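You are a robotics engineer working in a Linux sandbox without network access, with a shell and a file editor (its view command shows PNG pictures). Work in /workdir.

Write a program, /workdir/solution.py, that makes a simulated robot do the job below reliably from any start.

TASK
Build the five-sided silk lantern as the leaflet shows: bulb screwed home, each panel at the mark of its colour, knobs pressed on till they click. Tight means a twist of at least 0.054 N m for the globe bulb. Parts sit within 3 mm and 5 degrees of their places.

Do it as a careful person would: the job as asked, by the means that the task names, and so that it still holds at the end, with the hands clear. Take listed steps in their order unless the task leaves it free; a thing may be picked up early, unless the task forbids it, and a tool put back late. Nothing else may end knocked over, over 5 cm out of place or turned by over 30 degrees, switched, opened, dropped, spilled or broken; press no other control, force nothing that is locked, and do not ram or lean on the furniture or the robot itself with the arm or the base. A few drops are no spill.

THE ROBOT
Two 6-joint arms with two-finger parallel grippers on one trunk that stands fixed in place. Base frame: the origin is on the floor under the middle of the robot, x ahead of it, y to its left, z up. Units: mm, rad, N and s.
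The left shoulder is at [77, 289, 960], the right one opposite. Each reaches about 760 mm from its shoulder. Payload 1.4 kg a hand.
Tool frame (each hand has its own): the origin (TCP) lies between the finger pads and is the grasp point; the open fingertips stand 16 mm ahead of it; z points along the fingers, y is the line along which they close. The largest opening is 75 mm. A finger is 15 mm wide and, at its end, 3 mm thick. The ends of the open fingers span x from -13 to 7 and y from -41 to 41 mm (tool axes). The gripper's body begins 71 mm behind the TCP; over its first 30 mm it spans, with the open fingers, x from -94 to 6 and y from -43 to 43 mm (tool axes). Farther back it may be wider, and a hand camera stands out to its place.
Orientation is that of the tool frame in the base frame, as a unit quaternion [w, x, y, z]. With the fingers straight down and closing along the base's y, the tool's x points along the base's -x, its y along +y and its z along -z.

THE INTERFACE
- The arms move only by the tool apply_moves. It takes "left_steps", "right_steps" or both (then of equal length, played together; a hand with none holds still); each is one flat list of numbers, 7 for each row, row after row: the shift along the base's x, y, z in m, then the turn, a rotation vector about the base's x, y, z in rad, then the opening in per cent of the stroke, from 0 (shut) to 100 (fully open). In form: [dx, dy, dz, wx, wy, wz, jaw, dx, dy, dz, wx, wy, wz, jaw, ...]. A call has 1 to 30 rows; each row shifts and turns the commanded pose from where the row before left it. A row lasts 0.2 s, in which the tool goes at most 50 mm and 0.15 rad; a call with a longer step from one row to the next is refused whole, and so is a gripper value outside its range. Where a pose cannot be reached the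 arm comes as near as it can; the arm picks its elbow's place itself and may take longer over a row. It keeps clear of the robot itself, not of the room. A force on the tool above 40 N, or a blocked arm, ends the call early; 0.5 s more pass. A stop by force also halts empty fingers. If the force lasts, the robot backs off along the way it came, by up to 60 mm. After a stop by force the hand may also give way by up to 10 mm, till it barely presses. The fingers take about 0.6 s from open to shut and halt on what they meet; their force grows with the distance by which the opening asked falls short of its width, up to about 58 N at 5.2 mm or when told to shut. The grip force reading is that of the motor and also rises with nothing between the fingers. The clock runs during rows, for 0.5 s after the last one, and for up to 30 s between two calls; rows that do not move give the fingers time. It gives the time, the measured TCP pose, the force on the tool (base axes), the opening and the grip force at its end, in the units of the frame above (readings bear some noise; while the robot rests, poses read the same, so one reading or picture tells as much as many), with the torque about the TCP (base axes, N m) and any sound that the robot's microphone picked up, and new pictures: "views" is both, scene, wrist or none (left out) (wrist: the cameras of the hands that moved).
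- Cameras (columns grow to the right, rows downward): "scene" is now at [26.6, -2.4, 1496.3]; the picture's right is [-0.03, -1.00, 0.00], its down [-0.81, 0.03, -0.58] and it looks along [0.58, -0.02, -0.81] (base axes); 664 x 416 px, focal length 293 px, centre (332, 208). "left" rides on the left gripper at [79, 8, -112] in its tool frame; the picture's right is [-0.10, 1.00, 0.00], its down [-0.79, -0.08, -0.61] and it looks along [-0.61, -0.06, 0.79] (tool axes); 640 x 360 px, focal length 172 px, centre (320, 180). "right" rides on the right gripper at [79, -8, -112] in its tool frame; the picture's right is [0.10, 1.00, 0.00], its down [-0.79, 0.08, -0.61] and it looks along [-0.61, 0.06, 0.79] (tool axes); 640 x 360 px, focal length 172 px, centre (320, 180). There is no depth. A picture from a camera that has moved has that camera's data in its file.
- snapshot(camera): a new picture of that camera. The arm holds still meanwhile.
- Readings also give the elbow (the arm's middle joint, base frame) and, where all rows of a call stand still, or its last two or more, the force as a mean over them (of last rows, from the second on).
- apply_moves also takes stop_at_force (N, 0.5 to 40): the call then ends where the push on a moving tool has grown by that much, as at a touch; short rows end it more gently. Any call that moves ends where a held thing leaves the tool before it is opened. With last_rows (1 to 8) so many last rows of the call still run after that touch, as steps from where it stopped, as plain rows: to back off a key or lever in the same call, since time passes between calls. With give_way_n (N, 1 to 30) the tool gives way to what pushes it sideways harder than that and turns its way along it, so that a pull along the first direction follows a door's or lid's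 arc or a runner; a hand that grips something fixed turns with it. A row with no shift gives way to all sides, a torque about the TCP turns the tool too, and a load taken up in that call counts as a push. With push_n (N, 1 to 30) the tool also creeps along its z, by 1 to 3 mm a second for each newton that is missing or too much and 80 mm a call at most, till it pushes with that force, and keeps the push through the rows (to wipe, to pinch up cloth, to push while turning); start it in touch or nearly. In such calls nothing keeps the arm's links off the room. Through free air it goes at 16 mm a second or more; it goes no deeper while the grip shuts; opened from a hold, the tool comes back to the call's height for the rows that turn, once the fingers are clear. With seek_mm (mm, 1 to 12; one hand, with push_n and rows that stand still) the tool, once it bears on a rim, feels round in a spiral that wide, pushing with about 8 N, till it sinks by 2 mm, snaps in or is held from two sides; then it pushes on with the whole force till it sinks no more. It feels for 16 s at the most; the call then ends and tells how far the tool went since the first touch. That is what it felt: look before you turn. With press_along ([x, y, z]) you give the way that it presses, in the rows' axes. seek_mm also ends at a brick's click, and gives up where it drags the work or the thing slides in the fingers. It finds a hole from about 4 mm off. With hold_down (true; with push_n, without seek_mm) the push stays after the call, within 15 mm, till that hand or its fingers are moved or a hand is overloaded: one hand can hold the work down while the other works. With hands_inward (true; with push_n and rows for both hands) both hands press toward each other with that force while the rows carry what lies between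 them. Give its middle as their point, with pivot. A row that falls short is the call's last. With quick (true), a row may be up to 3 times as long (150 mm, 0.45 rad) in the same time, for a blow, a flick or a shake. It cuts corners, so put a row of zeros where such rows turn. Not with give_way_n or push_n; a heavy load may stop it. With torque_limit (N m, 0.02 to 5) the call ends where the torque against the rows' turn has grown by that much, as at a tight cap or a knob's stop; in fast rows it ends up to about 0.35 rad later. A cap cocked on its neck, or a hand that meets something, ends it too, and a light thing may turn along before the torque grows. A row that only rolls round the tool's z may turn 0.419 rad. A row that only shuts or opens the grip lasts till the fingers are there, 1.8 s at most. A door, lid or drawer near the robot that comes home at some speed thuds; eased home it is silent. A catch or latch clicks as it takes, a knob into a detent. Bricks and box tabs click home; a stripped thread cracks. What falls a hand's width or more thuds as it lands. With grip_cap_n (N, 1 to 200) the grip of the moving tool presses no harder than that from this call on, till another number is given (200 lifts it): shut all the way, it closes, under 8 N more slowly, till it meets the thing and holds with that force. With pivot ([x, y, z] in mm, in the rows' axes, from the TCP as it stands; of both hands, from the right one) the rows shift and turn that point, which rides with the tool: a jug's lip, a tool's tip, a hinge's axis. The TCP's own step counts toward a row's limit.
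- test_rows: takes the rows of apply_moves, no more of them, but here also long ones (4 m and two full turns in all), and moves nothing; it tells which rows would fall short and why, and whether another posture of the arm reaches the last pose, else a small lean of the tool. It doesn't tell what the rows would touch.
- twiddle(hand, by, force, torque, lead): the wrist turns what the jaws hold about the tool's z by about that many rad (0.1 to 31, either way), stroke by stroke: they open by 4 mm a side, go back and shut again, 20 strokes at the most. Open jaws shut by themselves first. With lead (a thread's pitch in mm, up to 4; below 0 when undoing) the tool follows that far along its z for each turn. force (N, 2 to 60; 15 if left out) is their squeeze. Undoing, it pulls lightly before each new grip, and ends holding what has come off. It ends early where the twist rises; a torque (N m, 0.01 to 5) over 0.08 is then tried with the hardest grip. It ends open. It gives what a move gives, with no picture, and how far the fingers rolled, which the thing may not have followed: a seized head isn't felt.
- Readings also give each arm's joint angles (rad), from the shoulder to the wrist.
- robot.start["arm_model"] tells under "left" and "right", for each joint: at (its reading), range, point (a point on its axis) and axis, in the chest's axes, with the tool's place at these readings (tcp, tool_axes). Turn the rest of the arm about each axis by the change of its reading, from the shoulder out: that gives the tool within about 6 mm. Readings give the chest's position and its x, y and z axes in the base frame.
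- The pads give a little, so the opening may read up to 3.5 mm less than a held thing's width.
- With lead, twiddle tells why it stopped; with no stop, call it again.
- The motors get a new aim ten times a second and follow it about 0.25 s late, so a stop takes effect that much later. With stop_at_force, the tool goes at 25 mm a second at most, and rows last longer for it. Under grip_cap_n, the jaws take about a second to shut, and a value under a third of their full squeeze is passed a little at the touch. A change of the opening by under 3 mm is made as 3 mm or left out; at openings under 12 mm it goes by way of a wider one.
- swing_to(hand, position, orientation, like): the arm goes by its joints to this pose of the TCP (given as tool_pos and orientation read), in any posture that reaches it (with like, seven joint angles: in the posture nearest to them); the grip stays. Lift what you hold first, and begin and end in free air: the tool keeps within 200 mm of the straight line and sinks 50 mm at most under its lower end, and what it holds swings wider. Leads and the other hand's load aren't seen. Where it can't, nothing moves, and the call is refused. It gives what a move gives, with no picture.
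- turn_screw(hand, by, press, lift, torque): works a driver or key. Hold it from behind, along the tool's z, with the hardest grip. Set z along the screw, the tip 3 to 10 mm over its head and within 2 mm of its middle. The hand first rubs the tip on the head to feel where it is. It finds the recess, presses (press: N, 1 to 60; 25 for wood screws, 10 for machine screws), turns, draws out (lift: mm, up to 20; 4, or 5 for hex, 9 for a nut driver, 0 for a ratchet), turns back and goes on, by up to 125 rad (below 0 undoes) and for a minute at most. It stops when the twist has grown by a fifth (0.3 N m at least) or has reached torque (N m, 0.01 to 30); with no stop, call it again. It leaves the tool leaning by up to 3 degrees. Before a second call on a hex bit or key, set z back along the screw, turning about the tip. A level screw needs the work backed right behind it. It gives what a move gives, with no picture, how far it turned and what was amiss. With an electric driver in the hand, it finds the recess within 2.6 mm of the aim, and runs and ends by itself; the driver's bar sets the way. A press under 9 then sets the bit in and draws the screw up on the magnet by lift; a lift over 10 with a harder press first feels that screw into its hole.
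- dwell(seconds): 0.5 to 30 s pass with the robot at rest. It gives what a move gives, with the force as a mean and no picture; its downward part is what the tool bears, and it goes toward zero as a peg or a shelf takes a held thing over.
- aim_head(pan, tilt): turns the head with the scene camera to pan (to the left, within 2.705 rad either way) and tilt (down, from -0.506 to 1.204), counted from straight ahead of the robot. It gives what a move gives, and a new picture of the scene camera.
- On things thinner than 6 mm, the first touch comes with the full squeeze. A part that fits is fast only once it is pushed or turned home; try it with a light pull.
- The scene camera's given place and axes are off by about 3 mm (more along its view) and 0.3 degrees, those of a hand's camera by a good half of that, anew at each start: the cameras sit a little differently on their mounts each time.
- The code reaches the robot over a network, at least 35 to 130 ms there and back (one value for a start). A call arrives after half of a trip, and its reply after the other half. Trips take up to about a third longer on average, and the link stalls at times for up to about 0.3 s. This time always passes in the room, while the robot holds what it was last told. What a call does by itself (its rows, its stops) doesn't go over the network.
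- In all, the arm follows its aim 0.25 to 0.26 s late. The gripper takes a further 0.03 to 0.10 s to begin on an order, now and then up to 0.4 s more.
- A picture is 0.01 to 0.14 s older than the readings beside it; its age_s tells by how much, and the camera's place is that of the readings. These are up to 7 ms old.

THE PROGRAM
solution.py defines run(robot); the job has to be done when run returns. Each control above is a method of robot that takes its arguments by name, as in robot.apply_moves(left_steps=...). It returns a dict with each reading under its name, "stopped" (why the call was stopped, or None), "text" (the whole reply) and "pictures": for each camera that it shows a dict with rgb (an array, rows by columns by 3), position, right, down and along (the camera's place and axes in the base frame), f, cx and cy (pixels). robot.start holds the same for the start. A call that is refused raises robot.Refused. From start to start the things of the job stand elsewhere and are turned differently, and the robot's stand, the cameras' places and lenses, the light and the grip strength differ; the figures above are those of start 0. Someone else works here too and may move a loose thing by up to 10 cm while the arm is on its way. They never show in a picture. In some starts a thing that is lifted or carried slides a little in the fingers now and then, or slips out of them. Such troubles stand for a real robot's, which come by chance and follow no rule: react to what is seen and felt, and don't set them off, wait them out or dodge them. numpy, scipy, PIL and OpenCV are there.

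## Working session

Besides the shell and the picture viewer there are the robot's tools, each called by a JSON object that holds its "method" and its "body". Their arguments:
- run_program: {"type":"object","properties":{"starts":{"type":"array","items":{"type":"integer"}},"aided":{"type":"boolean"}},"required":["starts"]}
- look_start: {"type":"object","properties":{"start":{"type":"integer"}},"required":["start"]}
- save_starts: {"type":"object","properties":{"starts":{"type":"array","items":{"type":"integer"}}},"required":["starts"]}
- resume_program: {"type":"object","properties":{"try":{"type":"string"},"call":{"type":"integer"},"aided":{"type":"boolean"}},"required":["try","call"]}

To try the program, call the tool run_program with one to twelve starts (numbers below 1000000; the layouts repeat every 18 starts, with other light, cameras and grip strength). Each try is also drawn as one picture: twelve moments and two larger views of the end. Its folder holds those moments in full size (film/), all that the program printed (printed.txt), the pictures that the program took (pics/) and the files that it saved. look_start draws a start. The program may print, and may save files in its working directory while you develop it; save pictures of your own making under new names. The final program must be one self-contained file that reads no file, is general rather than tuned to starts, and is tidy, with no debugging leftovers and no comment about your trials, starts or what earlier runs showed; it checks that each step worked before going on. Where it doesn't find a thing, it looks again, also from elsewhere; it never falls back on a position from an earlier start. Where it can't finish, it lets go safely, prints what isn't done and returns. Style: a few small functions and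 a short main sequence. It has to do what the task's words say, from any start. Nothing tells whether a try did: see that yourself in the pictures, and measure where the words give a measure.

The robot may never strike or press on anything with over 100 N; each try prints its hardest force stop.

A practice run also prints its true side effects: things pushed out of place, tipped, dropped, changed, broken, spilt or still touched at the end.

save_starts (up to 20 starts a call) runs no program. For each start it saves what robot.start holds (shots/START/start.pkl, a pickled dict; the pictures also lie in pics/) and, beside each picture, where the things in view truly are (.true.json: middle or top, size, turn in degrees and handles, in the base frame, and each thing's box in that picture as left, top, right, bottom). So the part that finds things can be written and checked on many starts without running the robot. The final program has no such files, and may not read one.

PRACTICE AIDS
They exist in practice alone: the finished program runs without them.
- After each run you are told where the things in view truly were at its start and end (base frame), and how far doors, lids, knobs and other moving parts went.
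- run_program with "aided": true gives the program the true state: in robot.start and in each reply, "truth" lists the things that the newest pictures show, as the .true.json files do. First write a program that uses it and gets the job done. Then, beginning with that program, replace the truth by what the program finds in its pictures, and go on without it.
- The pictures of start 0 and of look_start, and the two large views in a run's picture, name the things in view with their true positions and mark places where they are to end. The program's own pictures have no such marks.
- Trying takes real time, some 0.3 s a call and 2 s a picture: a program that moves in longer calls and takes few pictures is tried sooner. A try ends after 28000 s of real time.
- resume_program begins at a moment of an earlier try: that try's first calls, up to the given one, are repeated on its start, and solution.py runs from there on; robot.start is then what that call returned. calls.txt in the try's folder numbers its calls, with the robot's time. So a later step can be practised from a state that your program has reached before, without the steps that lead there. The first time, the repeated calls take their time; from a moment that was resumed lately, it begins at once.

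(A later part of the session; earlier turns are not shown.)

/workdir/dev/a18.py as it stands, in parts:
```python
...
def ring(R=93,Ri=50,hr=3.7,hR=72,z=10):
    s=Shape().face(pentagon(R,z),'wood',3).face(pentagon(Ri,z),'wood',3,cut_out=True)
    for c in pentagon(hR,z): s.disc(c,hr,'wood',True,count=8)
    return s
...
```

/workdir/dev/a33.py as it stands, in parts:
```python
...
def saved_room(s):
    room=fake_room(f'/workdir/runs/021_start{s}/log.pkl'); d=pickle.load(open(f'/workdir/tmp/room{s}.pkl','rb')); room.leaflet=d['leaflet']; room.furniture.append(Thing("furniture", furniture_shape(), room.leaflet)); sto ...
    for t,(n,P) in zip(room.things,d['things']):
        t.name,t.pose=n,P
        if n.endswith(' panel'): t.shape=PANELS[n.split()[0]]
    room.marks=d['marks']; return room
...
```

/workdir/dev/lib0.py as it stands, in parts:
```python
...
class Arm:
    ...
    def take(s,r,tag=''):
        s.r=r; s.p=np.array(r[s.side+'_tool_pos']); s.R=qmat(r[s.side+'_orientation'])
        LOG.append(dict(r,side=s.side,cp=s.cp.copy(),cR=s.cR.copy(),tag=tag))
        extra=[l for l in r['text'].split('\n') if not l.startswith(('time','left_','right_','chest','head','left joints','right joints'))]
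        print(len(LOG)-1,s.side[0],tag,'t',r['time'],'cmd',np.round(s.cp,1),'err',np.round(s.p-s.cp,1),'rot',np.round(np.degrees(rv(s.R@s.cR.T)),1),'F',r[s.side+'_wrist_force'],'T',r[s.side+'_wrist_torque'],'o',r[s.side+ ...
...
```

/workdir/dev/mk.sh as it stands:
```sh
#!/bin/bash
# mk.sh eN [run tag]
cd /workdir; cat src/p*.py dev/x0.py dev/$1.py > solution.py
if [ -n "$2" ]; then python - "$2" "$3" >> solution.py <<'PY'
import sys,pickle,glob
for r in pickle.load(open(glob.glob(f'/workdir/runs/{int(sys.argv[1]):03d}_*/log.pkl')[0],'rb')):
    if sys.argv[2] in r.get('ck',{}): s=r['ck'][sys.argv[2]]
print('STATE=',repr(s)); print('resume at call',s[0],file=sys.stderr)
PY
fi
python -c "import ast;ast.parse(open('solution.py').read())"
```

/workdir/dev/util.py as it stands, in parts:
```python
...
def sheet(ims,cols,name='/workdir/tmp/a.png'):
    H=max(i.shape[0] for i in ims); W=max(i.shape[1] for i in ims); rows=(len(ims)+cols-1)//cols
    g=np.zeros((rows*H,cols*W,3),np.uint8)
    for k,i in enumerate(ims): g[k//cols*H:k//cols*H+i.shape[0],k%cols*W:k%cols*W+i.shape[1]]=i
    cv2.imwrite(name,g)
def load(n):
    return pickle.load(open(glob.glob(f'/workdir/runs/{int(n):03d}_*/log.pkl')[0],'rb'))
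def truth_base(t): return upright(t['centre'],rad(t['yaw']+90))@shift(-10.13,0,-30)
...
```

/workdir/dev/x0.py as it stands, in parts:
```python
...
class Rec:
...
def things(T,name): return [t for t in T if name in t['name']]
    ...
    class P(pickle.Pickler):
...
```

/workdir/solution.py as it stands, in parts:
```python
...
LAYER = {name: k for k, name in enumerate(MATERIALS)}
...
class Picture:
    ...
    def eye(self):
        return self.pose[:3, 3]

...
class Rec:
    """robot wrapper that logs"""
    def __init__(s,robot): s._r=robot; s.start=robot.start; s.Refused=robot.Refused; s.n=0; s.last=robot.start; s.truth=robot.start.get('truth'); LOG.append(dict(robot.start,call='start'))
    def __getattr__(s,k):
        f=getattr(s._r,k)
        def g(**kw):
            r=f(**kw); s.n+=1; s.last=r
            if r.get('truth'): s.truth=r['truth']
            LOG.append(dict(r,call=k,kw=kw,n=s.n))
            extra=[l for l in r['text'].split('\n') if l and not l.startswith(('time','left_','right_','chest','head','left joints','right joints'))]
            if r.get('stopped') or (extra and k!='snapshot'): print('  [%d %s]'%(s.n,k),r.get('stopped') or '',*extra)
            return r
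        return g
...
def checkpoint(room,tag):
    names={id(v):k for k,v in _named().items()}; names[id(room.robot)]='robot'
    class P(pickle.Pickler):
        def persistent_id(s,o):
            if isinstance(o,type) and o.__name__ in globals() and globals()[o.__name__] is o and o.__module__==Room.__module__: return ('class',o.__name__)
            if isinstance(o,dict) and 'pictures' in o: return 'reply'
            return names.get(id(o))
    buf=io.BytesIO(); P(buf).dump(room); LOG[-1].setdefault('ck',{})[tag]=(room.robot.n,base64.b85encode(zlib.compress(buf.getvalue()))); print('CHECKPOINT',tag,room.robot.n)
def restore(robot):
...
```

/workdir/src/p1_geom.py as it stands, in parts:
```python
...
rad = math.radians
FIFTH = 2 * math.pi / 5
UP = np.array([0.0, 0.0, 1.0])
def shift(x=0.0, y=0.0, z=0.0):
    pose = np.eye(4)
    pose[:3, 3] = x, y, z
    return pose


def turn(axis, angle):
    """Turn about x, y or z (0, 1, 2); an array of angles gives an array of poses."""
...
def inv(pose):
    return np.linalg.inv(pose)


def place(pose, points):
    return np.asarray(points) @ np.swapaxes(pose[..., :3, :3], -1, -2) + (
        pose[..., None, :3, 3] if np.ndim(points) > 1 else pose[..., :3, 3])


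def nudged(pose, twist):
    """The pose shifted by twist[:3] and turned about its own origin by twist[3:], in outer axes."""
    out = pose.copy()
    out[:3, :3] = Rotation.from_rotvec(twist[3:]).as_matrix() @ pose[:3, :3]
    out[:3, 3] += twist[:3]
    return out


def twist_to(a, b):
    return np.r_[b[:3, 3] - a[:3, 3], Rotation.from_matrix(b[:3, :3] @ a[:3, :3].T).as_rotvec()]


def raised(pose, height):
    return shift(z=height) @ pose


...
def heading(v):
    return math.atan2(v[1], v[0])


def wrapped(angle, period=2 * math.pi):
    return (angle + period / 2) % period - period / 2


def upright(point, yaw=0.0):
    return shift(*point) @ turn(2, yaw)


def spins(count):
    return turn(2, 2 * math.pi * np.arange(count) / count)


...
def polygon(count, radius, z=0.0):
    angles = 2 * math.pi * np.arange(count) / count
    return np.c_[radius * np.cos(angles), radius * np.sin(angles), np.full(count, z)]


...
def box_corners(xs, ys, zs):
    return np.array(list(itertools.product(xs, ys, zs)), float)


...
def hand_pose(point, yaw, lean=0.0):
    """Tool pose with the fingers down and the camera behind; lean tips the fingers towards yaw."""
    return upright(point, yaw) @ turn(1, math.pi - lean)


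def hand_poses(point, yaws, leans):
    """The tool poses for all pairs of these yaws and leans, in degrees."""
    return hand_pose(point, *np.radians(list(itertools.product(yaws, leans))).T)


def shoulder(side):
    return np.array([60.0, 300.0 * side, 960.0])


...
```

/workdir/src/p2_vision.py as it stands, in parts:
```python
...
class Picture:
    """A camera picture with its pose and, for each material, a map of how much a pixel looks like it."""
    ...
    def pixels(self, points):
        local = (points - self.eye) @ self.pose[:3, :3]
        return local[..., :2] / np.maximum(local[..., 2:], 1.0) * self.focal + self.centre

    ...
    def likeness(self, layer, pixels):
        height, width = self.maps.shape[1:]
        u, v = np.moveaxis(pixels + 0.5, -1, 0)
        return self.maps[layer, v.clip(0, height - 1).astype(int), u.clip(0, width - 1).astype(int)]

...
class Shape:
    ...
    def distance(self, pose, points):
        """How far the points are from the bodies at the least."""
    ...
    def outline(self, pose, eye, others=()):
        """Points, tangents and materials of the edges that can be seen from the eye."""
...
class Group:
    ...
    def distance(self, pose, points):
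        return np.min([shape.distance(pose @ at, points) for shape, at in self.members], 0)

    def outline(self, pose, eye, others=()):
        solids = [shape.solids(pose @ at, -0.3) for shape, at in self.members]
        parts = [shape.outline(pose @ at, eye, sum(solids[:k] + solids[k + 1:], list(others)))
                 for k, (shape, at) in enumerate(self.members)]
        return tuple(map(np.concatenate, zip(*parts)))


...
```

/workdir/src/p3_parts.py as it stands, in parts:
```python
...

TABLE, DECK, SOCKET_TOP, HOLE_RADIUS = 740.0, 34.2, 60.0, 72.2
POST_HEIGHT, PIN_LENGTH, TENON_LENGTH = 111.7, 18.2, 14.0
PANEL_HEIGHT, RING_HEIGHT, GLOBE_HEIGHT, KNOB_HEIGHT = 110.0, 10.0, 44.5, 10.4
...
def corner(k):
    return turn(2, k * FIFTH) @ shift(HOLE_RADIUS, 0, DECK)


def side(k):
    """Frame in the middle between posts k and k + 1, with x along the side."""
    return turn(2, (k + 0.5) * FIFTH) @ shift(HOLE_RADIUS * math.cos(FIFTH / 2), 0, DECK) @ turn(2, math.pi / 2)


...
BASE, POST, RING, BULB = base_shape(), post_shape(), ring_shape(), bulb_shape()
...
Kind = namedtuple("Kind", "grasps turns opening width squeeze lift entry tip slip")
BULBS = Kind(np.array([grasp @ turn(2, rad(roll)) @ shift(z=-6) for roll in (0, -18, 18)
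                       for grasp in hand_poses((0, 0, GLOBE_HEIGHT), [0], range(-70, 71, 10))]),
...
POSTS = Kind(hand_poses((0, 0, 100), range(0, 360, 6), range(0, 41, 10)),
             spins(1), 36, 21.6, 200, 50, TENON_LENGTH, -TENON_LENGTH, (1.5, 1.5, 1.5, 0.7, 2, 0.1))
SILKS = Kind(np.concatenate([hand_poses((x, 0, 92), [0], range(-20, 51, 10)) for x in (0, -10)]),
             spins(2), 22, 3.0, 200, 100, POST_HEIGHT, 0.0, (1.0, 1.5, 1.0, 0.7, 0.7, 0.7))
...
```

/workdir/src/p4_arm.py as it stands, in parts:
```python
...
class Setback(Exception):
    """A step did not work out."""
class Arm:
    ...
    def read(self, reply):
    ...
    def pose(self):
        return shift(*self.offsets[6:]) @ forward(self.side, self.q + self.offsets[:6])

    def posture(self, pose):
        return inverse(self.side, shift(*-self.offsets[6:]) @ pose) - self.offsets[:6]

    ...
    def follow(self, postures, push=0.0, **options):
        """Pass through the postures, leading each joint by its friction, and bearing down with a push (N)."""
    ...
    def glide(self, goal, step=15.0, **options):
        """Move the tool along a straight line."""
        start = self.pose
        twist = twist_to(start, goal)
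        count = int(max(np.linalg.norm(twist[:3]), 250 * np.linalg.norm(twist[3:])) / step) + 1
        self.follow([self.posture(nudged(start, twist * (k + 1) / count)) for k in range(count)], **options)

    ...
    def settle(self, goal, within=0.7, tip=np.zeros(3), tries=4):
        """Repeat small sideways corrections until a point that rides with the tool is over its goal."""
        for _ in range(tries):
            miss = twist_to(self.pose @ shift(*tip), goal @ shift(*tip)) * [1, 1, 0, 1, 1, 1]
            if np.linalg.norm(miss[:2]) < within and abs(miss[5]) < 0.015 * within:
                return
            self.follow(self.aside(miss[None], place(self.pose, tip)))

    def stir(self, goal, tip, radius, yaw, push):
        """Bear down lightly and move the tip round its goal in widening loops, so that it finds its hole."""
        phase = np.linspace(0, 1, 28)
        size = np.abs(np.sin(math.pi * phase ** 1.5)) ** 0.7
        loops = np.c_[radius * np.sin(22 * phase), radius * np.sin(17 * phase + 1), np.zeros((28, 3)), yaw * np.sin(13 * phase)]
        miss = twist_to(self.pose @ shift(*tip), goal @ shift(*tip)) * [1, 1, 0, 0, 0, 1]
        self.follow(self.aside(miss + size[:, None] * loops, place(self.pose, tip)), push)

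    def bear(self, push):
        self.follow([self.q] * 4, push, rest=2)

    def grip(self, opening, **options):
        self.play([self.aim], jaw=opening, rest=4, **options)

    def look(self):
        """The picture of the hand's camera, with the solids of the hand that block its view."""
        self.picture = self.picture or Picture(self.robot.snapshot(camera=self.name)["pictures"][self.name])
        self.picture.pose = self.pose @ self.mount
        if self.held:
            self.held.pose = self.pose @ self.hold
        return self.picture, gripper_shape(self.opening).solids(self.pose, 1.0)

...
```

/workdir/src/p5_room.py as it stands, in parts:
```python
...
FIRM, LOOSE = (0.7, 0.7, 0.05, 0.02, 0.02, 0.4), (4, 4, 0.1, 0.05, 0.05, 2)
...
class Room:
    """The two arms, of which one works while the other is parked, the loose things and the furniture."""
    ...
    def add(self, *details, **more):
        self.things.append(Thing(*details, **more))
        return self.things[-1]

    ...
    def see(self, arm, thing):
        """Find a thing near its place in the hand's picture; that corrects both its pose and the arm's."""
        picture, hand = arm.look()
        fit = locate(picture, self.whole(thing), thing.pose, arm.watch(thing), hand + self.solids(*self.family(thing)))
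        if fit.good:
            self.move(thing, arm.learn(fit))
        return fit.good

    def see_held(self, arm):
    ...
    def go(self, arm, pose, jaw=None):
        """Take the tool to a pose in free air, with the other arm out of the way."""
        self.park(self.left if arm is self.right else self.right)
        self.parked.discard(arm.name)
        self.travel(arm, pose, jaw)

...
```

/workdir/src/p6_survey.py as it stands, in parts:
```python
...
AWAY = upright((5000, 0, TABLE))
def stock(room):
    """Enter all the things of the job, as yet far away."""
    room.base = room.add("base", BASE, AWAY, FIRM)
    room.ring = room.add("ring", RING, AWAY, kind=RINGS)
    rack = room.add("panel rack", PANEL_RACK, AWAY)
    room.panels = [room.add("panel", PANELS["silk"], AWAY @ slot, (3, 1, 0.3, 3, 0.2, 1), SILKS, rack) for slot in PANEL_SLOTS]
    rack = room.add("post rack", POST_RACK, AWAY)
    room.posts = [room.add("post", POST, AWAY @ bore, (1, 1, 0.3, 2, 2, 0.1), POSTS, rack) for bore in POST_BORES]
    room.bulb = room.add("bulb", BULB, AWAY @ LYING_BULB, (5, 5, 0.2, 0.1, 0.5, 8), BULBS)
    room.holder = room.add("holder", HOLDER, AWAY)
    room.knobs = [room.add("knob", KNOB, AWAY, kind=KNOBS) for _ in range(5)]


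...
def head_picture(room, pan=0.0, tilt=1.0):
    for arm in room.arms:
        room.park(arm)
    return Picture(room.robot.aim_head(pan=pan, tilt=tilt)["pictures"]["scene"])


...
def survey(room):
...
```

```bash
cd /workdir; grep -E "load|carry|down" runs/010_start1/printed.txt | head; python - <<'E'
p='src/p3_parts.py'; s=open(p).read()
s=s.replace('''SILKS = Kind(np.concatenate([hand_poses((x, 0, 92), [0], range(-20, 51, 10)) for x in (0, -10)]),''','''SILKS = Kind(np.concatenate([hand_poses((x, 0, 92), [0], range(-10, 51, 10)) for x in (0, -10, 10)]),''')
s=s.replace('''BULBS = Kind(''','''BASES = Kind(hand_poses((0, 0, 55), range(0, 360, 12), range(0, 31, 10)), spins(1), 56, 28.0, 200, 0, 0, 0, None)
BULBS = Kind(''')
open(p,'w').write(s)
p='src/p6_survey.py'; s=open(p).read()
s=s.replace('room.add("base", BASE, AWAY, FIRM)','room.add("base", BASE, AWAY, FIRM, BASES)')
open(p,'w').write(s)
E
cat > src/p7_plan.py <<'E'
# ---------------------------------------------------------------- choosing an arm and a grasp

STAND_OFF, HOVER, DETOUR = 55.0, 28.0, 2.5
Move = namedtuple("Move", "cost arm grasp start end")


def holding_costs(room, arm, part, pose, lift):
    """How awkward it is to take or leave a part at a pose, for each of its like turns and each grasp."""
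    kind = part.kind
    tools = pose @ kind.turns[:, None] @ kind.grasps
    costs = np.zeros(tools.shape[:2])
    for poses, opening, most in ((raised(tools, lift), kind.width, np.inf), (tools, kind.opening, np.inf),
                                 (tools, kind.width, np.inf), (tools @ shift(z=-STAND_OFF), kind.opening, np.inf),
                                 (raised(tools, lift + 20), kind.width, 3.0)):
        fair = np.isfinite(costs)
        costs[fair] += np.minimum(room.cost(arm, poses[fair], opening, [part]), most) / 4
    return costs


def best_move(room, part, start, end, entry=0.0):
    """The least awkward way to take a part from one pose to another in one grasp."""
    moves, kind = [], part.kind
    for arm in room.arms:
        picks, puts = holding_costs(room, arm, part, start, kind.lift), holding_costs(room, arm, part, end, entry + 8)
        costs = picks.min(0) + puts.min(0)
        k = costs.argmin()
        moves.append(Move(costs[k], arm, kind.grasps[k], start @ kind.turns[picks[:, k].argmin()],
                          end @ kind.turns[puts[:, k].argmin()]))
    return min(moves, key=lambda move: move.cost)


def table_gaps(room, points, but):
    """How far points on the table are from its edges and from other things."""
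    x, y, _ = np.moveaxis(place(inv(room.leaflet), points), -1, 0)
    gaps = [thing.shape.distance(thing.pose, points + 8 * UP) for thing in room.things if thing not in but]
    return np.min([*gaps, -x, x + TABLE_DEPTH, -y], 0)


def stops(room, part):
    """Poses in which a part can be left to be taken anew: turned where it stands, or where both arms reach it."""
    if part.on:
        return [part.pose @ turn(2, rad(angle)) for angle in (-90, -60, 60, 90) if part.kind is POSTS]
    points = box_corners(range(230, 520, 20), range(-160, 300, 20), [TABLE])
    points = points[table_gaps(room, points, [part]) > np.ptp(part.shape.corners) / 2 + 25]
    points = sorted(points, key=lambda point: np.linalg.norm(point - shoulder(-1)))[:6:3]
    rest = shift(*-part.pose[:3, 3] * [1, 1, 0]) @ part.pose
    middle = place(rest, np.mean(part.shape.corners, 0))
    return [upright((*point[:2], 0), rad(yaw)) @ shift(*-middle[:2]) @ rest
            for point in points for yaw in range(0, 360, 60 if part.kind is BULBS else 360)]


def next_move(room, part, seat):
    """The move to the seat if one grasp will do, else the move to a stop on the way."""
    direct = best_move(room, part, part.pose, seat, part.kind.entry)
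    ways = [(direct.cost, direct)]
    for stop in stops(room, part) if direct.cost > DETOUR + 1 else []:
        first = best_move(room, part, part.pose, stop)
        ways.append((DETOUR + first.cost + best_move(room, part, stop, seat, part.kind.entry).cost, first))
    cost, move = min(ways, key=lambda way: way[0])
    if cost == np.inf:
        raise Setback("no grasp takes the %s to its place" % part.name)
    return move, move is direct


def work_place(room):
    """Where the base can be slid to so that the right arm reaches all its sides and the left all its corners."""
    here = room.base.pose[:3, 3]
    points = np.r_[[here], box_corners(range(280, 560, 8), range(-220, 120, 8), [TABLE])]
    right, left = (np.linalg.norm(points[:, :2] - shoulder(side)[:2], axis=1) for side in (-1, 1))
    costs = np.maximum(right - 345, 0) + 0.7 * np.maximum(left - 510, 0) + 0.1 * np.linalg.norm(points - here, axis=1)
    for point in points[costs.argsort()]:
        facing = heading(shoulder(-1) - point) - heading(room.base.pose[:3, 0])
        swing = min((wrapped(facing + rad(angle), FIFTH) for angle in (-27, 27)), key=abs)
        poses = [nudged(room.base.pose, share * np.r_[point - here, 0, 0, swing]) for share in (0.4, 0.7, 1.0)]
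        rim = place(np.array(poses), np.vstack([np.linspace(*polygon(5, 106)[[k - 1, k]], 9) for k in range(5)]))
        if np.all(table_gaps(room, rim, [room.base]).min(1) > [4, 8, 12]):
            return poses[-1]
    return room.base.pose


E
sed -i 's/^TABLE, DECK, SOCKET_TOP, HOLE_RADIUS = 740.0, /TABLE, TABLE_DEPTH, DECK, SOCKET_TOP, HOLE_RADIUS = 740.0, 370.0, /' src/p3_parts.py
cd dev; cat > a40.py <<'E'
from a33 import *
for s in (0,4,10,14,16,17):
    room=saved_room(s); p=Picture(room.robot.r['pictures']['scene'])
    xs=np.arange(-420,-320,2.); print(s,[int(x) for x in xs if np.mean(p.likeness(LAYER['wood'],p.pixels(place(room.leaflet,box_corners([x],range(-500,-100,10),[0])))))>0.5])
    ys=np.arange(-30,90,2.); print('   ',[int(y) for y in ys if np.mean(p.likeness(LAYER['wood'],p.pixels(place(room.leaflet,box_corners(range(-330,-100,10),[y],[0])))))>0.5][:3])
E
python a40.py
```

```text
12 r load p [ 388.6 -111.5  795.8]  F [ 0.2 -0.4 -7.6] o 31.8
13 r load p [ 388.5 -112.1  796.8]  F [ 0.7 -0.1 -9.4] o 31.7
14 r carry p [ 383.7 -103.2  799. ] [ 30.6  -45.17   3.95  -0.1   -0.15 -32.62] F [  0.4  -1.2 -11.4] o 30.9
15 r carry p [376.7 -89.1 801.1] [ 23.64 -31.     6.05   0.02  -0.57 -22.06] F [  1.1  -0.6 -11.4] o 30.6
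16 r carry p [367.1 -74.4 802.6] [ 14.06 -16.39   7.56   0.08  -0.68 -11.85] F [ -0.4  -1.1 -12.7] o 30.1
17 r carry p [357.5 -61.4 804.9] [ 4.45 -3.35  9.95 -0.08 -0.99 -1.89] F [ -0.2  -2.1 -10.4] o 29.4
19 r down p [357.1 -62.6 803.6] [ 4.   -4.53  8.61 -0.43 -0.84 -1.57] F [ 1.4 -1.5  3.7] o 29.4
0 [-374, -372, -370, -368, -366, -364, -362, -360, -358, -356, -354, -352, -350, -348]
    [46, 48, 50]
4 [-380, -378, -376, -374, -372, -370, -368, -366, -364, -362, -360, -358, -356, -354, -352]
    [24, 26, 28]
10 [-362, -360, -358, -356, -354, -352, -350, -348, -346, -344, -342, -340, -338, -336]
    [18, 20, 22]
14 [-368, -366, -364, -362, -360, -358, -356, -354, -352, -350, -348, -346, -344, -342]
    [20, 22, 24]
16 [-362, -360, -358, -356, -354, -352, -350, -348, -346, -344, -342, -340, -338, -336]
    [26, 28, 30]
17 [-374, -372, -370, -368, -366, -364, -362, -360, -358, -356, -354, -352, -350, -348, -346, -344, -342]
    [8, 10, 12]
```

```bash
cd /workdir; sed -i 's/spins(1), 56, 28.0, 200, 0, 0, 0, None)/spins(1), 56, 31.5, 200, 0, 0, 0, None)/' src/p3_parts.py
cat > src/p8_skills.py <<'E'
# ---------------------------------------------------------------- handling the parts

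def sight(room, arm, thing):
    if not room.see(arm, thing):
        raise Setback("the %s is not where it was" % thing.name)


def view(room, arm, point, distance, yaws=range(0, 360, 15)):
    """Take a hand to where its camera looks down on a point."""
    tools = hand_poses(point, yaws, range(0, 41, 10)) @ shift(z=-distance)
    room.go(arm, tools[room.cost(arm, tools, arm.opening, care=20.0).argmin()])


def close_in(room, arm, part, grasp):
    """Bring the open hand to a grasp, given in the part's frame, looking at the part on the way."""
    slant = np.array([part.pose @ grasp @ shift(y=45 * sign * (part.kind is SILKS), z=-STAND_OFF) for sign in (-1, 1)])
    room.go(arm, slant[room.cost(arm, slant, part.kind.opening).argmin()], part.kind.opening)
    for distance in (32.0, 0.0):
        for thing in filter(None, (part.on, part)):
            if thing is part or distance:
                sight(room, arm, thing)
        goal = part.pose @ grasp @ shift(z=-distance)
        arm.glide(goal, 12 if distance else 6)
        arm.settle(goal, 1.5 if distance else 1.0)


def take(room, part, move):
    arm, kind = move.arm, part.kind
    part.pose = move.start
    close_in(room, arm, part, move.grasp)
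    error = twist_to(np.eye(4), inv(part.pose @ move.grasp) @ arm.pose)
    arm.grip(0, grip_cap_n=kind.squeeze)
    if abs(arm.opening - kind.width) > 2.5:
        raise Setback("the fingers missed the %s" % part.name)
    arm.held, arm.grasp = part, inv(move.grasp @ nudged(np.eye(4), error * [1, 0, 1, 0, 1, 0]))
    arm.hold = arm.grasp


def let_go(arm):
    part = arm.held
    part.pose, arm.held = arm.pose @ arm.hold, None
    arm.grip(part.kind.opening)
    arm.glide(arm.pose @ shift(z=-STAND_OFF))


def lift(room, arm):
    arm.glide(raised(arm.pose, arm.held.kind.lift), 10)
    arm.held.on = None
    check_hold(room, arm)


def check_hold(room, arm):
    if abs(arm.opening - arm.held.kind.width) > 3 or not room.see_held(arm):
        raise Setback("the %s slipped" % arm.held.name)


def height(arm, seat):
    return place(inv(seat), (arm.pose @ arm.hold)[:3, 3])[2]


def insert(arm, seat, entry):
    """Lower the held part into its seat, stirring where it catches."""
    tip, stuck = place(arm.hold, arm.held.kind.tip * UP), 0
    arm.settle(raised(seat, height(arm, seat)) @ inv(arm.hold), 0.7, tip)
    while height(arm, seat) > 2.5:
        if stuck == 3:
            raise Setback("the %s does not go in" % arm.held.name)
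        entering = height(arm, seat) > entry - 5
        aim = max(height(arm, seat) - (6 if entering else 30), -1)
        arm.glide(raised(seat, aim) @ inv(arm.hold), 3 if entering else 6)
        before = height(arm, seat)
        if before > max(aim + 3, 2.5):
            arm.stir(raised(seat, before) @ inv(arm.hold), tip, 2 + 1.2 * stuck, rad(1 + stuck), 3)
            stuck += height(arm, seat) > before - 2


def put(room, arm, host, at, entry):
    """Carry the held part to a pose in the host's frame, or in the room's if there is no host, and set it in."""
    def tool(up, aside=0.0):
        return raised((host.pose if host else np.eye(4)) @ at, entry + up) @ shift(y=aside) @ inv(arm.hold)

    hovers = np.array([tool(HOVER)] + [tool(up, aside) for up in (HOVER, 19, 10) for aside in (-22, 22)])
    room.go(arm, hovers[np.argmin(room.cost(arm, hovers, arm.opening) + [0, 1, 1, 2, 2, 3, 3])])
    for up in (9, 4):
        check_hold(room, arm)
        if host:
            sight(room, arm, host)
        arm.glide(tool(up), 6)
        arm.settle(tool(up), 1.2)
    insert(arm, tool(-entry) @ arm.hold, entry)


def swivel(arm, end):
    """Turn the held part where it stands."""
    arm.glide(raised(end, 1.5) @ inv(arm.hold), 20)
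    arm.settle(raised(end, 1.5) @ inv(arm.hold), 1.0)


def bring(room, part, host, at):
    """Take a part to its seat on the host, leaving it once on the way if need be; the hand keeps hold of it."""
    for _ in range(3):
        move, direct = next_move(room, part, host.pose @ at)
        arm, end = move.arm, inv(host.pose) @ move.end
        take(room, part, move)
        if direct:
            lift(room, arm)
            put(room, arm, host, end, part.kind.entry)
            return arm
        if part.on:
            swivel(arm, move.end)
        else:
            lift(room, arm)
            put(room, arm, None, move.end, 0.0)
        let_go(arm)
    raise Setback("the %s cannot be taken to its place" % part.name)


def leave(room, arm, host, play):
    """Let go of a part that is in its seat, and see that it stays there."""
    part = arm.held
    let_go(arm)
    part.on, part.play = host, play
    sight(room, arm, part)


E
cat > src/p9_job.py <<'E'
# ---------------------------------------------------------------- the steps of the leaflet

SEATED = (0.7, 0.7, 1.0, 1.2, 1.2, 0.5)


def get_bearings(room):
    """Let each hand look at the base, which shows how far off its readings are."""
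    for arm in room.arms:
        view(room, arm, place(room.base.pose, DECK * UP), 130)
        sight(room, arm, room.base)


def slide_base(room):
    """Slide the base by its socket to where both arms can work on it."""
    base, goal = room.base, work_place(room)
    if np.abs(twist_to(base.pose, goal) * [1, 1, 0, 0, 0, 170]).max() < 15:
        return
    move = best_move(room, base, base.pose, goal)
    take(room, base, move)
    for _ in range(3):
        move.arm.glide(goal @ inv(move.arm.hold), 8, push=-8.0)
    move.arm.bear(0.0)
    let_go(move.arm)
    base.pose, base.play = upright((*base.pose[:2, 3], TABLE), heading(base.pose[:3, 0])), LOOSE
    sight(room, move.arm, base)
    base.play = FIRM


def set_bulb(room):
    arm = bring(room, room.bulb, room.base, shift(z=BULB_CAUGHT))
    arm.bear(2.0)
    arm.bear(0.0)
    leave(room, arm, room.base, SEATED)


def screw_bulb(room):
    """Turn the bulb stroke by stroke, with a grip so light that it slips before the thread could strip."""
    bulb, arm = room.bulb, room.right
    middle = heading(bulb.pose[:3, 3] - shoulder(arm.side))

    def tool(angle):
        return hand_pose(place(room.base.pose, (BULB_CAUGHT - 2 + GLOBE_HEIGHT) * UP), middle + rad(angle))

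    room.go(arm, raised(tool(0), STAND_OFF), BULBS.opening)
    sight(room, arm, room.base)
    arm.glide(tool(0), 8)
    for stroke in range(8):
        arm.follow([arm.posture(tool(angle)) for angle in range(-80 * (stroke > 0), 81, 16)])
        arm.settle(tool(80), 1.0)
        arm.grip(0, grip_cap_n=8 if stroke < 6 else 12)
        twists = []
        for angle in range(80, -80, -16):
            arm.follow([arm.posture(tool(angle - part)) for part in (5, 11, 16)], rest=2)
            twists.append(arm.twist)
            if len(twists) > 1 and min(twists[-2:]) > 0.09:
                arm.grip(BULBS.opening)
                arm.glide(raised(arm.pose, STAND_OFF))
                bulb.pose = room.base.pose @ shift(z=BULB_HOME)
                return sight(room, arm, bulb)
        arm.grip(BULBS.opening)
    raise Setback("the bulb does not get tight")


def set_post(room):
    """Set the next post of the rack into the farthest empty hole."""
    post = next(post for post in room.posts if post.on is not room.base)
    empty = [corner(k) for k in range(5) if not occupied(room, room.base.pose @ corner(k))]
    at = max(empty, key=lambda at: np.linalg.norm((room.base.pose @ at)[:3, 3] - shoulder(-1)))
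    arm = bring(room, post, room.base, at)
    arm.bear(3.0)
    arm.bear(0.0)
    leave(room, arm, room.base, SEATED)


def occupied(room, seat):
    return any(np.linalg.norm(thing.pose[:3, 3] - seat[:3, 3]) < 6 for thing in room.things if thing.on)


def read_colours(room):
    rack = room.panels[0].on
    yaw = math.degrees(heading(rack.pose[:3, 0]))
    view(room, room.right, place(rack.pose, (0, 110, 110)), 60, [yaw - 60, yaw - 45, yaw - 30])


def set_panel(room):
    panel = next(panel for panel in room.panels if panel.on is not room.base)
    arm = bring(room, panel, room.base, side(room.marks.index(panel.name.split()[0])))
    arm.bear(3.0)
    arm.bear(0.0)
    leave(room, arm, room.base, SEATED)


def set_ring(room):
    arm = bring(room, room.ring, room.base, shift(z=DECK + POST_HEIGHT))
    arm.bear(3.0)
    arm.bear(0.0)
    leave(room, arm, room.base, SEATED)


def set_knob(room):
    knob = min((knob for knob in room.knobs if knob.on is None), key=lambda knob: np.linalg.norm(knob.pose[:3, 3] - shoulder(1)))
    empty = [shift(*point) for point in polygon(5, HOLE_RADIUS, RING_HEIGHT) if not occupied(room, room.ring.pose @ shift(*point))]
    at = max(empty, key=lambda at: np.linalg.norm((room.ring.pose @ at)[:3, 3] - shoulder(1)))
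    arm = bring(room, knob, room.ring, at)
    leave(room, arm, room.ring, SEATED)
E
sed -i 's/^KEY = /BULB_CAUGHT, BULB_HOME = 51.5, 46.0\nKEY = /' src/p3_parts.py
cat > dev/a41.py <<'E'
from a33 import *
def desc(m):
    l=lambda P: '%d'%round(math.degrees(math.acos(np.clip(-(P@m.grasp)[2,2],-1,1))))
    return '%s%.1f(%s>%s)'%(m.arm.name[0],m.cost,l(m.start),l(m.end))
def sim(room,part,host,at):
    out=''
    for _ in range(3):
        try: m,d=next_move(room,part,host.pose@at)
        except Setback: out+='FAIL'; break
        out+=desc(m); part.pose=m.end
        if d: break
        out+='+'
    part.on=host; part.pose=host.pose@at; return out
for s in map(int,sys.argv[1:]):
    t=time.time(); room=saved_room(s); B=room.base; goal=work_place(room); m=best_move(room,B,B.pose,goal); tw=twist_to(B.pose,goal)
    o=['%d base %s moved %d/%d rR %d rL %d %s'%(s,goal[:2,3].round(),np.linalg.norm(tw[:3]),math.degrees(tw[5]),np.linalg.norm(goal[:2,3]-[60,-300]),np.linalg.norm(goal[:2,3]-[60,300]),desc(m))]; B.pose=goal
    o.append('bulb '+sim(room,room.bulb,B,shift(z=BULB_CAUGHT)))
    far=lambda ats,host,sd: sorted(ats,key=lambda at:-np.linalg.norm((host.pose@at)[:3,3]-shoulder(sd)))
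    o.append('\n   posts '+' '.join(sim(room,p,B,at) for p,at in zip(room.posts,far([corner(k) for k in range(5)],B,-1))))
    o.append('\n   pan '+' '.join(sim(room,p,B,side(room.marks.index(p.name.split()[0]))) for p in room.panels))
    o.append('ring '+sim(room,room.ring,B,shift(z=DECK+POST_HEIGHT)))
    ks=sorted(room.knobs,key=lambda k:np.linalg.norm(k.pose[:3,3]-shoulder(1)))
    o.append('\n   knobs '+' '.join(sim(room,p,room.ring,at) for p,at in zip(ks,far([shift(*p) for p in polygon(5,HOLE_RADIUS,10)],room.ring,1))))
    print(*o,'%ds'%(time.time()-t),flush=True)
E
cd dev; export OMP_NUM_THREADS=1 OPENBLAS_NUM_THREADS=1; (python a41.py 0 1 2 3 4 5 6 7 8 > ../tmp/o1.txt 2>&1 &  python a41.py 9 10 11 12 13 14 15 16 17 > ../tmp/o2.txt 2>&1; wait); cat ../tmp/o1.txt ../tmp/o2.txt
```

```text
0 base [ 432. -108.] moved 124/21 rR 418 rL 552 r0.2(20>20) bulb l0.8(33>50) 
   posts r0.9(30>30)+r0.9(40>40) r1.3(30>30) r0.7(30>30) r0.5(30>30) r0.4(30>30) 
   pan r1.1(30>30) r1.1(40>40) r0.5(20>20) r0.5(20>20) r0.5(30>30) ring l0.4(30>30) 
   knobs l0.1(0>0)+r0.7(10>10) r0.9(20>20) r0.5(0>0) l0.9(20>20) l0.9(20>20) 4s
1 base [ 352. -116.] moved 34/-6 rR 345 rL 508 r0.0(0>0) bulb l0.8(33>50) 
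   posts r0.2(0>0) r0.2(10>10) r0.2(10>10) r0.2(0>0) r0.1(0>0) 
   pan r0.5(20>20) r0.6(10>10) r0.7(30>30) r0.4(10>10) r0.3(10>10) ring r0.1(0>0) 
   knobs r0.9(20>20) l1.3(30>30) r0.6(10>10) r0.5(0>0) r1.6(10>10) 2s
2 base [ 328. -148.] moved 64/-22 rR 308 rL 522 r0.0(0>0) bulb l0.9(51>20) 
   posts r0.3(0>0) r0.4(20>20) r0.5(20>20) r0.4(20>20) r0.3(20>20) 
   pan r0.5(10>10) r0.4(10>10) r0.4(10>10) r0.6(20>20) r0.4(10>10) ring r0.2(10>10) 
   knobs r1.3(30>30) r0.5(0>0) r0.5(0>0) r0.5(0>0) l1.8(40>40) 3s
3 base [ 328. -132.] moved 21/26 rR 316 rL 508 r0.0(0>0) bulb l0.8(10>60) 
   posts r0.1(0>0) r0.2(10>10) r0.2(10>10) r0.2(10>10) r0.2(10>10) 
   pan r0.6(10>10) r0.6(20>20) r0.4(10>10) r0.4(10>10) r0.4(10>10) ring r0.2(10>10) 
   knobs r1.6(40>40) r0.8(10>10) r0.6(0>0) r0.5(0>0) r0.5(0>0) 3s
4 base [400. -12.] moved 97/24 rR 445 rL 461 l0.1(10>10) bulb l1.2(28>70) 
   posts r0.5(20>20)+r0.6(30>30) r0.5(20>20) r0.5(30>30) r0.4(20>20) r0.2(20>20) 
   pan r1.4(20>20) r1.6(50>50) r0.5(20>20) r0.5(20>20) r0.6(30>30) ring l0.2(10>10) 
   knobs r1.0(20>20) l0.9(20>20) l1.7(40>40) l0.6(10>10) FAIL 4s
5 base [ 352. -116.] moved 43/6 rR 345 rL 508 r0.0(0>0) bulb l1.7(0>70) 
   posts r0.2(0>0) r0.3(10>10) r0.2(10>10) r0.3(20>20) r0.3(20>20) 
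   pan r0.7(30>30) r0.6(10>10) r0.5(20>20) r0.4(10>10) r0.3(10>10) ring r0.2(10>10) 
   knobs r1.2(30>30) r0.5(0>0) r0.6(10>10) r0.5(0>0) r0.5(0>0) 2s
6 base [ 332. -131.] moved 0/-16 rR 320 rL 509 r0.0(0>0) bulb l0.6(21>50) 
   posts r0.1(0>0) r0.2(10>10) r0.2(10>10) r0.2(10>10) r0.1(10>10) 
   pan r0.6(20>20) r0.5(10>10) r0.5(10>10) r0.4(10>10) r0.3(10>10) ring r0.2(10>10) 
   knobs r1.6(40>40) r0.5(0>0) r0.8(10>10) r0.5(0>0) r0.5(0>0) 2s
7 base [ 368. -108.] moved 104/0 rR 362 rL 511 r0.1(0>0) bulb l0.6(30>40) 
   posts r0.7(20>20) r0.4(20>20) r0.3(20>20) r0.3(20>20) r0.2(20>20) 
   pan r0.5(20>20) r0.4(10>10) r0.4(10>10) r0.7(30>30) r0.5(10>10) ring l0.3(20>20) 
   knobs r1.6(40>40) l1.3(30>30) r0.9(20>20) r0.5(0>0) l0.7(10>10) 3s
8 base [376. -92.] moved 10/25 rR 378 rL 503 r0.0(0>0) bulb l0.8(17>60) 
   posts r0.3(0>0) r0.2(10>10) r0.2(10>10) r0.1(0>0) r0.1(0>0) 
   pan r0.7(10>10) r0.8(30>30) r0.4(10>10) r0.4(10>10) r0.4(20>20) ring r0.2(10>10) 
   knobs r0.9(20>20) r0.6(10>10) r0.8(10>10) r0.6(0>0) FAIL 4s
9 base [400. -84.] moved 68/-2 rR 402 rL 512 r0.1(0>0) bulb l0.8(33>50) 
   posts r0.6(20>20)+r0.4(20>20) r0.5(30>30) r0.3(20>20) r0.3(20>20) r0.2(20>20) 
   pan r1.0(40>40) r0.9(30>30) r0.6(30>30) r0.5(20>20) r0.3(10>10) ring l0.3(20>20) 
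   knobs l1.6(40>40) r0.5(0>0) l1.2(30>30) l0.9(20>20) l0.7(10>10) 3s
10 base [312. -60.] moved 135/-19 rR 348 rL 439 r0.1(0>0) bulb l0.6(40>30) 
   posts r0.4(20>20) r0.4(0>0) r0.2(0>0) r0.3(10>10) r0.1(0>0) 
   pan r0.4(10>10) r0.7(30>30) r0.6(10>10) r0.5(20>20) r0.3(10>10) ring l0.2(10>10) 
   knobs l0.9(20>20) r0.7(0>0) l0.6(10>10) r0.5(0>0) l0.5(0>0) 3s
11 base [ 392. -148.] moved 95/15 rR 365 rL 557 r0.1(0>0) bulb l0.6(30>40) 
   posts r2.5(0>0) r0.4(20>20) r0.4(20>20) r0.4(20>20) r0.2(20>20) 
   pan r0.6(10>10) r0.7(30>30) r0.4(10>10) r0.4(10>10) r0.4(20>20) ring l0.4(30>30) 
   knobs l0.1(0>0)+r0.5(0>0) r0.8(10>10) r0.5(0>0) r0.6(0>0) l1.7(40>40) 3s
12 base [280.  28.] moved 77/26 rR 394 rL 349 l0.0(0>0) bulb l0.8(33>50) 
   posts r0.6(0>0) r0.2(10>10) r0.5(30>30) r0.4(0>0) r0.5(30>30) 
   pan r0.4(10>10) r1.2(40>40) r0.6(20>20) r0.8(20>20) r0.3(10>10) ring l0.1(0>0) 
   knobs l0.9(10>10) l0.6(0>0) l0.5(0>0) l1.1(10>10) l0.5(0>0) 3s
13 base [ 328. -132.] moved 9/0 rR 316 rL 508 r0.0(0>0) bulb l0.9(33>50) 
   posts r0.1(0>0) r0.2(10>10) r0.1(0>0) r0.1(0>0) r0.1(10>10) 
   pan r0.5(10>10) r0.4(10>10) r0.4(10>10) r0.6(20>20) r0.4(10>10) ring r0.2(0>0) 
   knobs r1.7(40>40) r0.5(0>0) r0.6(0>0) r0.5(0>0) r0.6(0>0) 2s
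14 base [ 352. -116.] moved 81/-26 rR 345 rL 508 r0.1(0>0) bulb l0.6(20>50) 
   posts r0.2(0>0) r0.3(10>10) r0.2(10>10) r0.3(20>20) r0.3(20>20) 
   pan r0.4(10>10) r0.7(30>30) r0.6(10>10) r0.5(20>20) r0.3(10>10) ring l0.3(20>20) 
   knobs r1.2(30>30) l1.3(30>30) r0.6(10>10) r0.5(0>0) FAIL 3s
15 base [328. -84.] moved 105/3 rR 344 rL 468 r0.1(0>0) bulb l0.8(11>60) 
   posts r0.1(0>0) r0.2(10>10) r0.2(10>10) r0.2(10>10) r0.1(0>0) 
   pan r0.5(20>20) r0.6(10>10) r0.7(30>30) r0.4(10>10) r0.3(10>10) ring l0.2(10>10) 
   knobs r0.9(20>20) l0.9(20>20) l0.9(20>20) l0.6(10>10) r0.6(0>0) 2s
16 base [ 376. -100.] moved 79/21 rR 373 rL 509 r0.1(0>0) bulb l0.6(30>40) 
   posts r2.2(0>0) r0.4(20>20) r0.5(30>30) r0.5(30>30) r0.4(30>30) 
   pan r0.6(10>10) r0.7(30>30) r0.4(10>10) r0.4(10>10) r0.4(20>20) ring l0.3(20>20) 
   knobs r1.3(30>30) r0.5(0>0) l1.2(30>30) l0.9(10>10) l0.7(10>10) 3s
17 base [432.  12.] moved 27/-6 rR 485 rL 470 l0.1(10>10) bulb l1.0(14>70) 
   posts r0.8(30>30)+r0.5(30>30) r0.8(40>40) r0.4(20>20) r0.4(20>20) r0.2(20>20) 
   pan r1.2(40>40) r0.5(20>20) r0.5(20>20) FAIL r2.8(40>40) ring l0.2(10>10) 
   knobs l1.2(30>30) l0.9(20>20) l0.9(20>20) l0.7(10>10) l0.6(10>10) 4s
```

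```bash
cd /workdir; cat > dev/x0.py <<'E'
# ---- experiment helpers
import pickle,io,base64,zlib,time,traceback
np.set_printoptions(precision=1,suppress=True,linewidth=200)
LOG=[]; CUR={}
DEG=np.array([1,1,1,57.3,57.3,57.3])
def fmt(v): return '['+' '.join('%.1f'%x for x in v)+']'
def say(*a): print(CUR['robot'].n,*a)
class Rec:
    """robot wrapper that logs"""
    def __init__(s,robot): s._r=robot; s.start=robot.start; s.Refused=robot.Refused; s.n=0; s.truth=robot.start.get('truth'); LOG.append(dict(robot.start,call='start',n=0)); CUR['robot']=s
    def __getattr__(s,k):
        f=getattr(s._r,k)
        def g(**kw):
            r=f(**kw); s.n+=1
            if r.get('truth'): s.truth=r['truth']
            e=dict(r,call=k,n=s.n,kw={a:b for a,b in kw.items() if 'steps' not in a})
            e['pictures']={c:dict(p,rgb=cv2.imencode('.png',np.asarray(p['rgb'],np.uint8))[1]) for c,p in r['pictures'].items()}
            LOG.append(e)
            extra=[l for l in r['text'].split('\n') if l and not l.startswith(('time','left_','right_','chest','head','left joints','right joints'))]
            if r.get('stopped') or (extra and k not in('snapshot','aim_head')): print('  [%d %s]'%(s.n,k),r.get('stopped') or '',*extra)
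            return r
        return g
def things(T,name): return [t for t in T or [] if name in t['name']]
def truth_base(t): return upright(t['centre'],rad(t['yaw']+90))@shift(-10.13,0,-30)
def save(): pickle.dump(LOG,open('log.pkl','wb'))
def guard(f):
    def run(robot):
        try: f(Rec(robot))
        except Exception: print(traceback.format_exc()[-1500:])
        finally: save()
    return run
_locate=locate
def locate(picture,shape,expected,cov,others=(),*a,**k):
    f=_locate(picture,shape,expected,cov,others,*a,**k); CUR['fit']=(f,picture,shape,expected,others); return f
def _logfit(tag,own=None):
    f,pic,shape,E,oth=CUR['fit']; e=next(r for r in reversed(LOG) if r['pictures'])
    e.setdefault('fits',[]).append((tag,pic.pixels(shape.outline(f.pose,pic.eye,oth)[0]),pic.pixels(shape.outline(E,pic.eye,oth)[0]))); e['cam']=pic.pose.copy(); e.setdefault('poses',[]).append((tag,f.pose,E))
    d=twist_to(E,f.pose) if own is None else twist_to(inv(own)@E,inv(own)@f.pose)
    say('   ',tag,'%d/%.2f'%(f.count,f.share),fmt(d*DEG),'' if f.good else 'BAD')
_see,_held=Room.see,Room.see_held
def see(s,arm,thing,*a,**k):
    r=_see(s,arm,thing,*a,**k); _logfit(arm.name[0]+' see '+thing.name); return r
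def see_held(s,arm,*a,**k):
    r=_held(s,arm,*a,**k); _logfit(arm.name[0]+' held '+arm.held.name,arm.pose); return r
Room.see,Room.see_held=see,see_held
def wrap(name,before=None,after=None,owner=None):
    f=getattr(owner,name) if owner else globals()[name]
    def g(*a,**k):
        if before: before(*a,**k)
        r=f(*a,**k)
        if after: after(r,*a,**k)
        return r
    setattr(owner,name,g) if owner else globals().__setitem__(name,g)
lean=lambda P: round(math.degrees(math.acos(np.clip(-P[2,2],-1,1))))
wrap('take',lambda room,part,m: say('TAKE',part.name,m.arm.name,'cost %.1f'%m.cost,'lean',lean(m.start@m.grasp),lean(m.end@m.grasp),fmt(m.start[:3,3])),lambda r,room,part,m: say('  gripped',m.arm.opening,fmt(twist_to(inv(m.grasp),m.arm.hold)*DEG),'F',fmt(m.arm.force)))
def relp(arm,seat,tag):
    t=twist_to(np.eye(4),inv(seat)@arm.pose@arm.hold)*DEG; say('  ',tag,fmt(t),'F',fmt(seat[:3,:3].T@arm.force),'o',arm.opening); return t[2]
wrap('insert',lambda arm,seat,*a,**k: (CUR.__setitem__('seat',seat),relp(arm,seat,'over')))
def _rel(tag): return lambda r,arm,*a,**k: relp(arm,CUR['seat'],tag) if arm.held and CUR.get('seat') is not None else None
wrap('glide',None,_rel('glide'),Arm); wrap('stir',None,_rel('STIR'),Arm); wrap('bear',None,_rel('bear'),Arm)
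wrap('let_go',lambda *a,**k: CUR.__setitem__('seat',None))
def _named():
    out={k:v for k,v in globals().items() if isinstance(v,(Shape,Kind))}
    for k,v in list(globals().items()):
        if isinstance(v,dict) and k.isupper() and k!='CUR': out.update({(k,c):s for c,s in v.items() if isinstance(s,Shape)})
    return out
def checkpoint(room,tag):
    names={id(v):k for k,v in _named().items()}; names[id(room.robot)]='robot'
    if LOG[-1]['call']=='snapshot': room.left.read(room.robot.dwell(seconds=0.5))
    class P(pickle.Pickler):
        def persistent_id(s,o):
            if isinstance(o,type) and o.__name__ in globals() and globals()[o.__name__] is o and o.__module__==Room.__module__: return ('class',o.__name__)
            if isinstance(o,dict) and 'pictures' in o: return 'reply'
            if isinstance(o,Picture): return 'none'
            return names.get(id(o))
    buf=io.BytesIO(); P(buf).dump(room); LOG[-1].setdefault('ck',{})[tag]=(room.robot.n,base64.b85encode(zlib.compress(buf.getvalue()))); say('CHECKPOINT',tag)
def restore(robot):
    named=_named(); named.update(robot=robot,reply=robot.start,none=None)
    class U(pickle.Unpickler):
        def persistent_load(s,k): return globals()[k[1]] if k[0]=='class' else named[k]
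    robot.n=STATE[0]; LOG[0]['n']=robot.n
    return U(io.BytesIO(zlib.decompress(base64.b85decode(STATE[1])))).load()
def report(room,key):
    T=room.robot.truth; b=things(T,'base')
    if not b: return
    B=truth_base(b[0])
    say('   truth',*['%s %s y%d t%s;'%(t['name'].split()[0 if 'panel' in t['name'] else -1],fmt(place(inv(B),np.array(t['centre']))),wrapped(t['yaw']-b[0]['yaw']-90,360),t.get('tilt')) for t in things(T,key) if np.linalg.norm(np.array(t['centre'][:2])-B[:2,3])<110])
E
cat > dev/ov.py <<'E'
from util import *
# ov.py run[:start] cols scale box|- call[n|e]...   n: no overlay, e: expected too
Lg=load(sys.argv[1]); box=None if sys.argv[4]=='-' else [int(x) for x in sys.argv[4].split(',')]; sc=int(sys.argv[3]); ims=[]
for c in sys.argv[5:]:
    r=[r for r in Lg if r.get('n',0)<=int(c.rstrip('ne')) and r['pictures']][-1]; rgb=cv2.imdecode(list(r['pictures'].values())[0]['rgb'],1)
    im=cv2.resize((255*(rgb[:,:,::-1]/255.)**.75).astype(np.uint8),None,fx=sc,fy=sc,interpolation=cv2.INTER_CUBIC)
    for k,(n,px,ex) in enumerate(r.get('fits',[]) if 'n' not in c else []):
        for P,col in ([(ex,(255,255,255))] if 'e' in c else [])+[(px,[(0,255,0),(0,0,255),(255,255,0),(255,0,255)][k%4])]:
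            for u in P:
                if np.all(np.abs(u)<5000): cv2.circle(im,tuple(((u+.5)*sc*8-4).astype(int)),6,col,-1,cv2.LINE_AA,3)
    if box: im=im[box[1]*sc:box[3]*sc,box[0]*sc:box[2]*sc].copy()
    cv2.putText(im,str(r['n']),(5,15),0,.5,(0,255,255)); ims.append(im)
sheet(ims,int(sys.argv[2]))
E
python - <<'E'
p='/workdir/dev/util.py'; s=open(p).read()
s=s.replace('''    return pickle.load(open(glob.glob(f'/workdir/runs/{int(n):03d}_*/log.pkl')[0],'rb'))''','''    n,_,s=str(n).partition(':'); return pickle.load(open(glob.glob(f'/workdir/runs/{int(n):03d}_start{s or "*"}/log.pkl')[0],'rb'))''')
open(p,'w').write(s)
p='/workdir/dev/mk.sh'; s=open(p).read()
s=s.replace('''for r in pickle.load(open(glob.glob(f'/workdir/runs/{int(sys.argv[1]):03d}_*/log.pkl')[0],'rb')):''','''n,_,st=sys.argv[1].partition(':')
for r in pickle.load(open(glob.glob(f'/workdir/runs/{int(n):03d}_start{st or "*"}/log.pkl')[0],'rb')):''')
open(p,'w').write(s)
E
cat > dev/e16.py <<'E'
@guard
def run(robot):
    room=Room(robot); survey(room); checkpoint(room,'survey')
    get_bearings(room); slide_base(room); checkpoint(room,'base')
    set_bulb(room); report(room,'bulb'); checkpoint(room,'bulb')
    screw_bulb(room); report(room,'bulb'); checkpoint(room,'screwed')
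    for k in range(5): set_post(room); report(room,'post'); checkpoint(room,'post%d'%k)
    for k in range(5): set_panel(room); report(room,'panel'); checkpoint(room,'panel%d'%k)
    set_ring(room); report(room,'ring'); checkpoint(room,'ring')
E
dev/mk.sh e16
```

```text
(no output)
```

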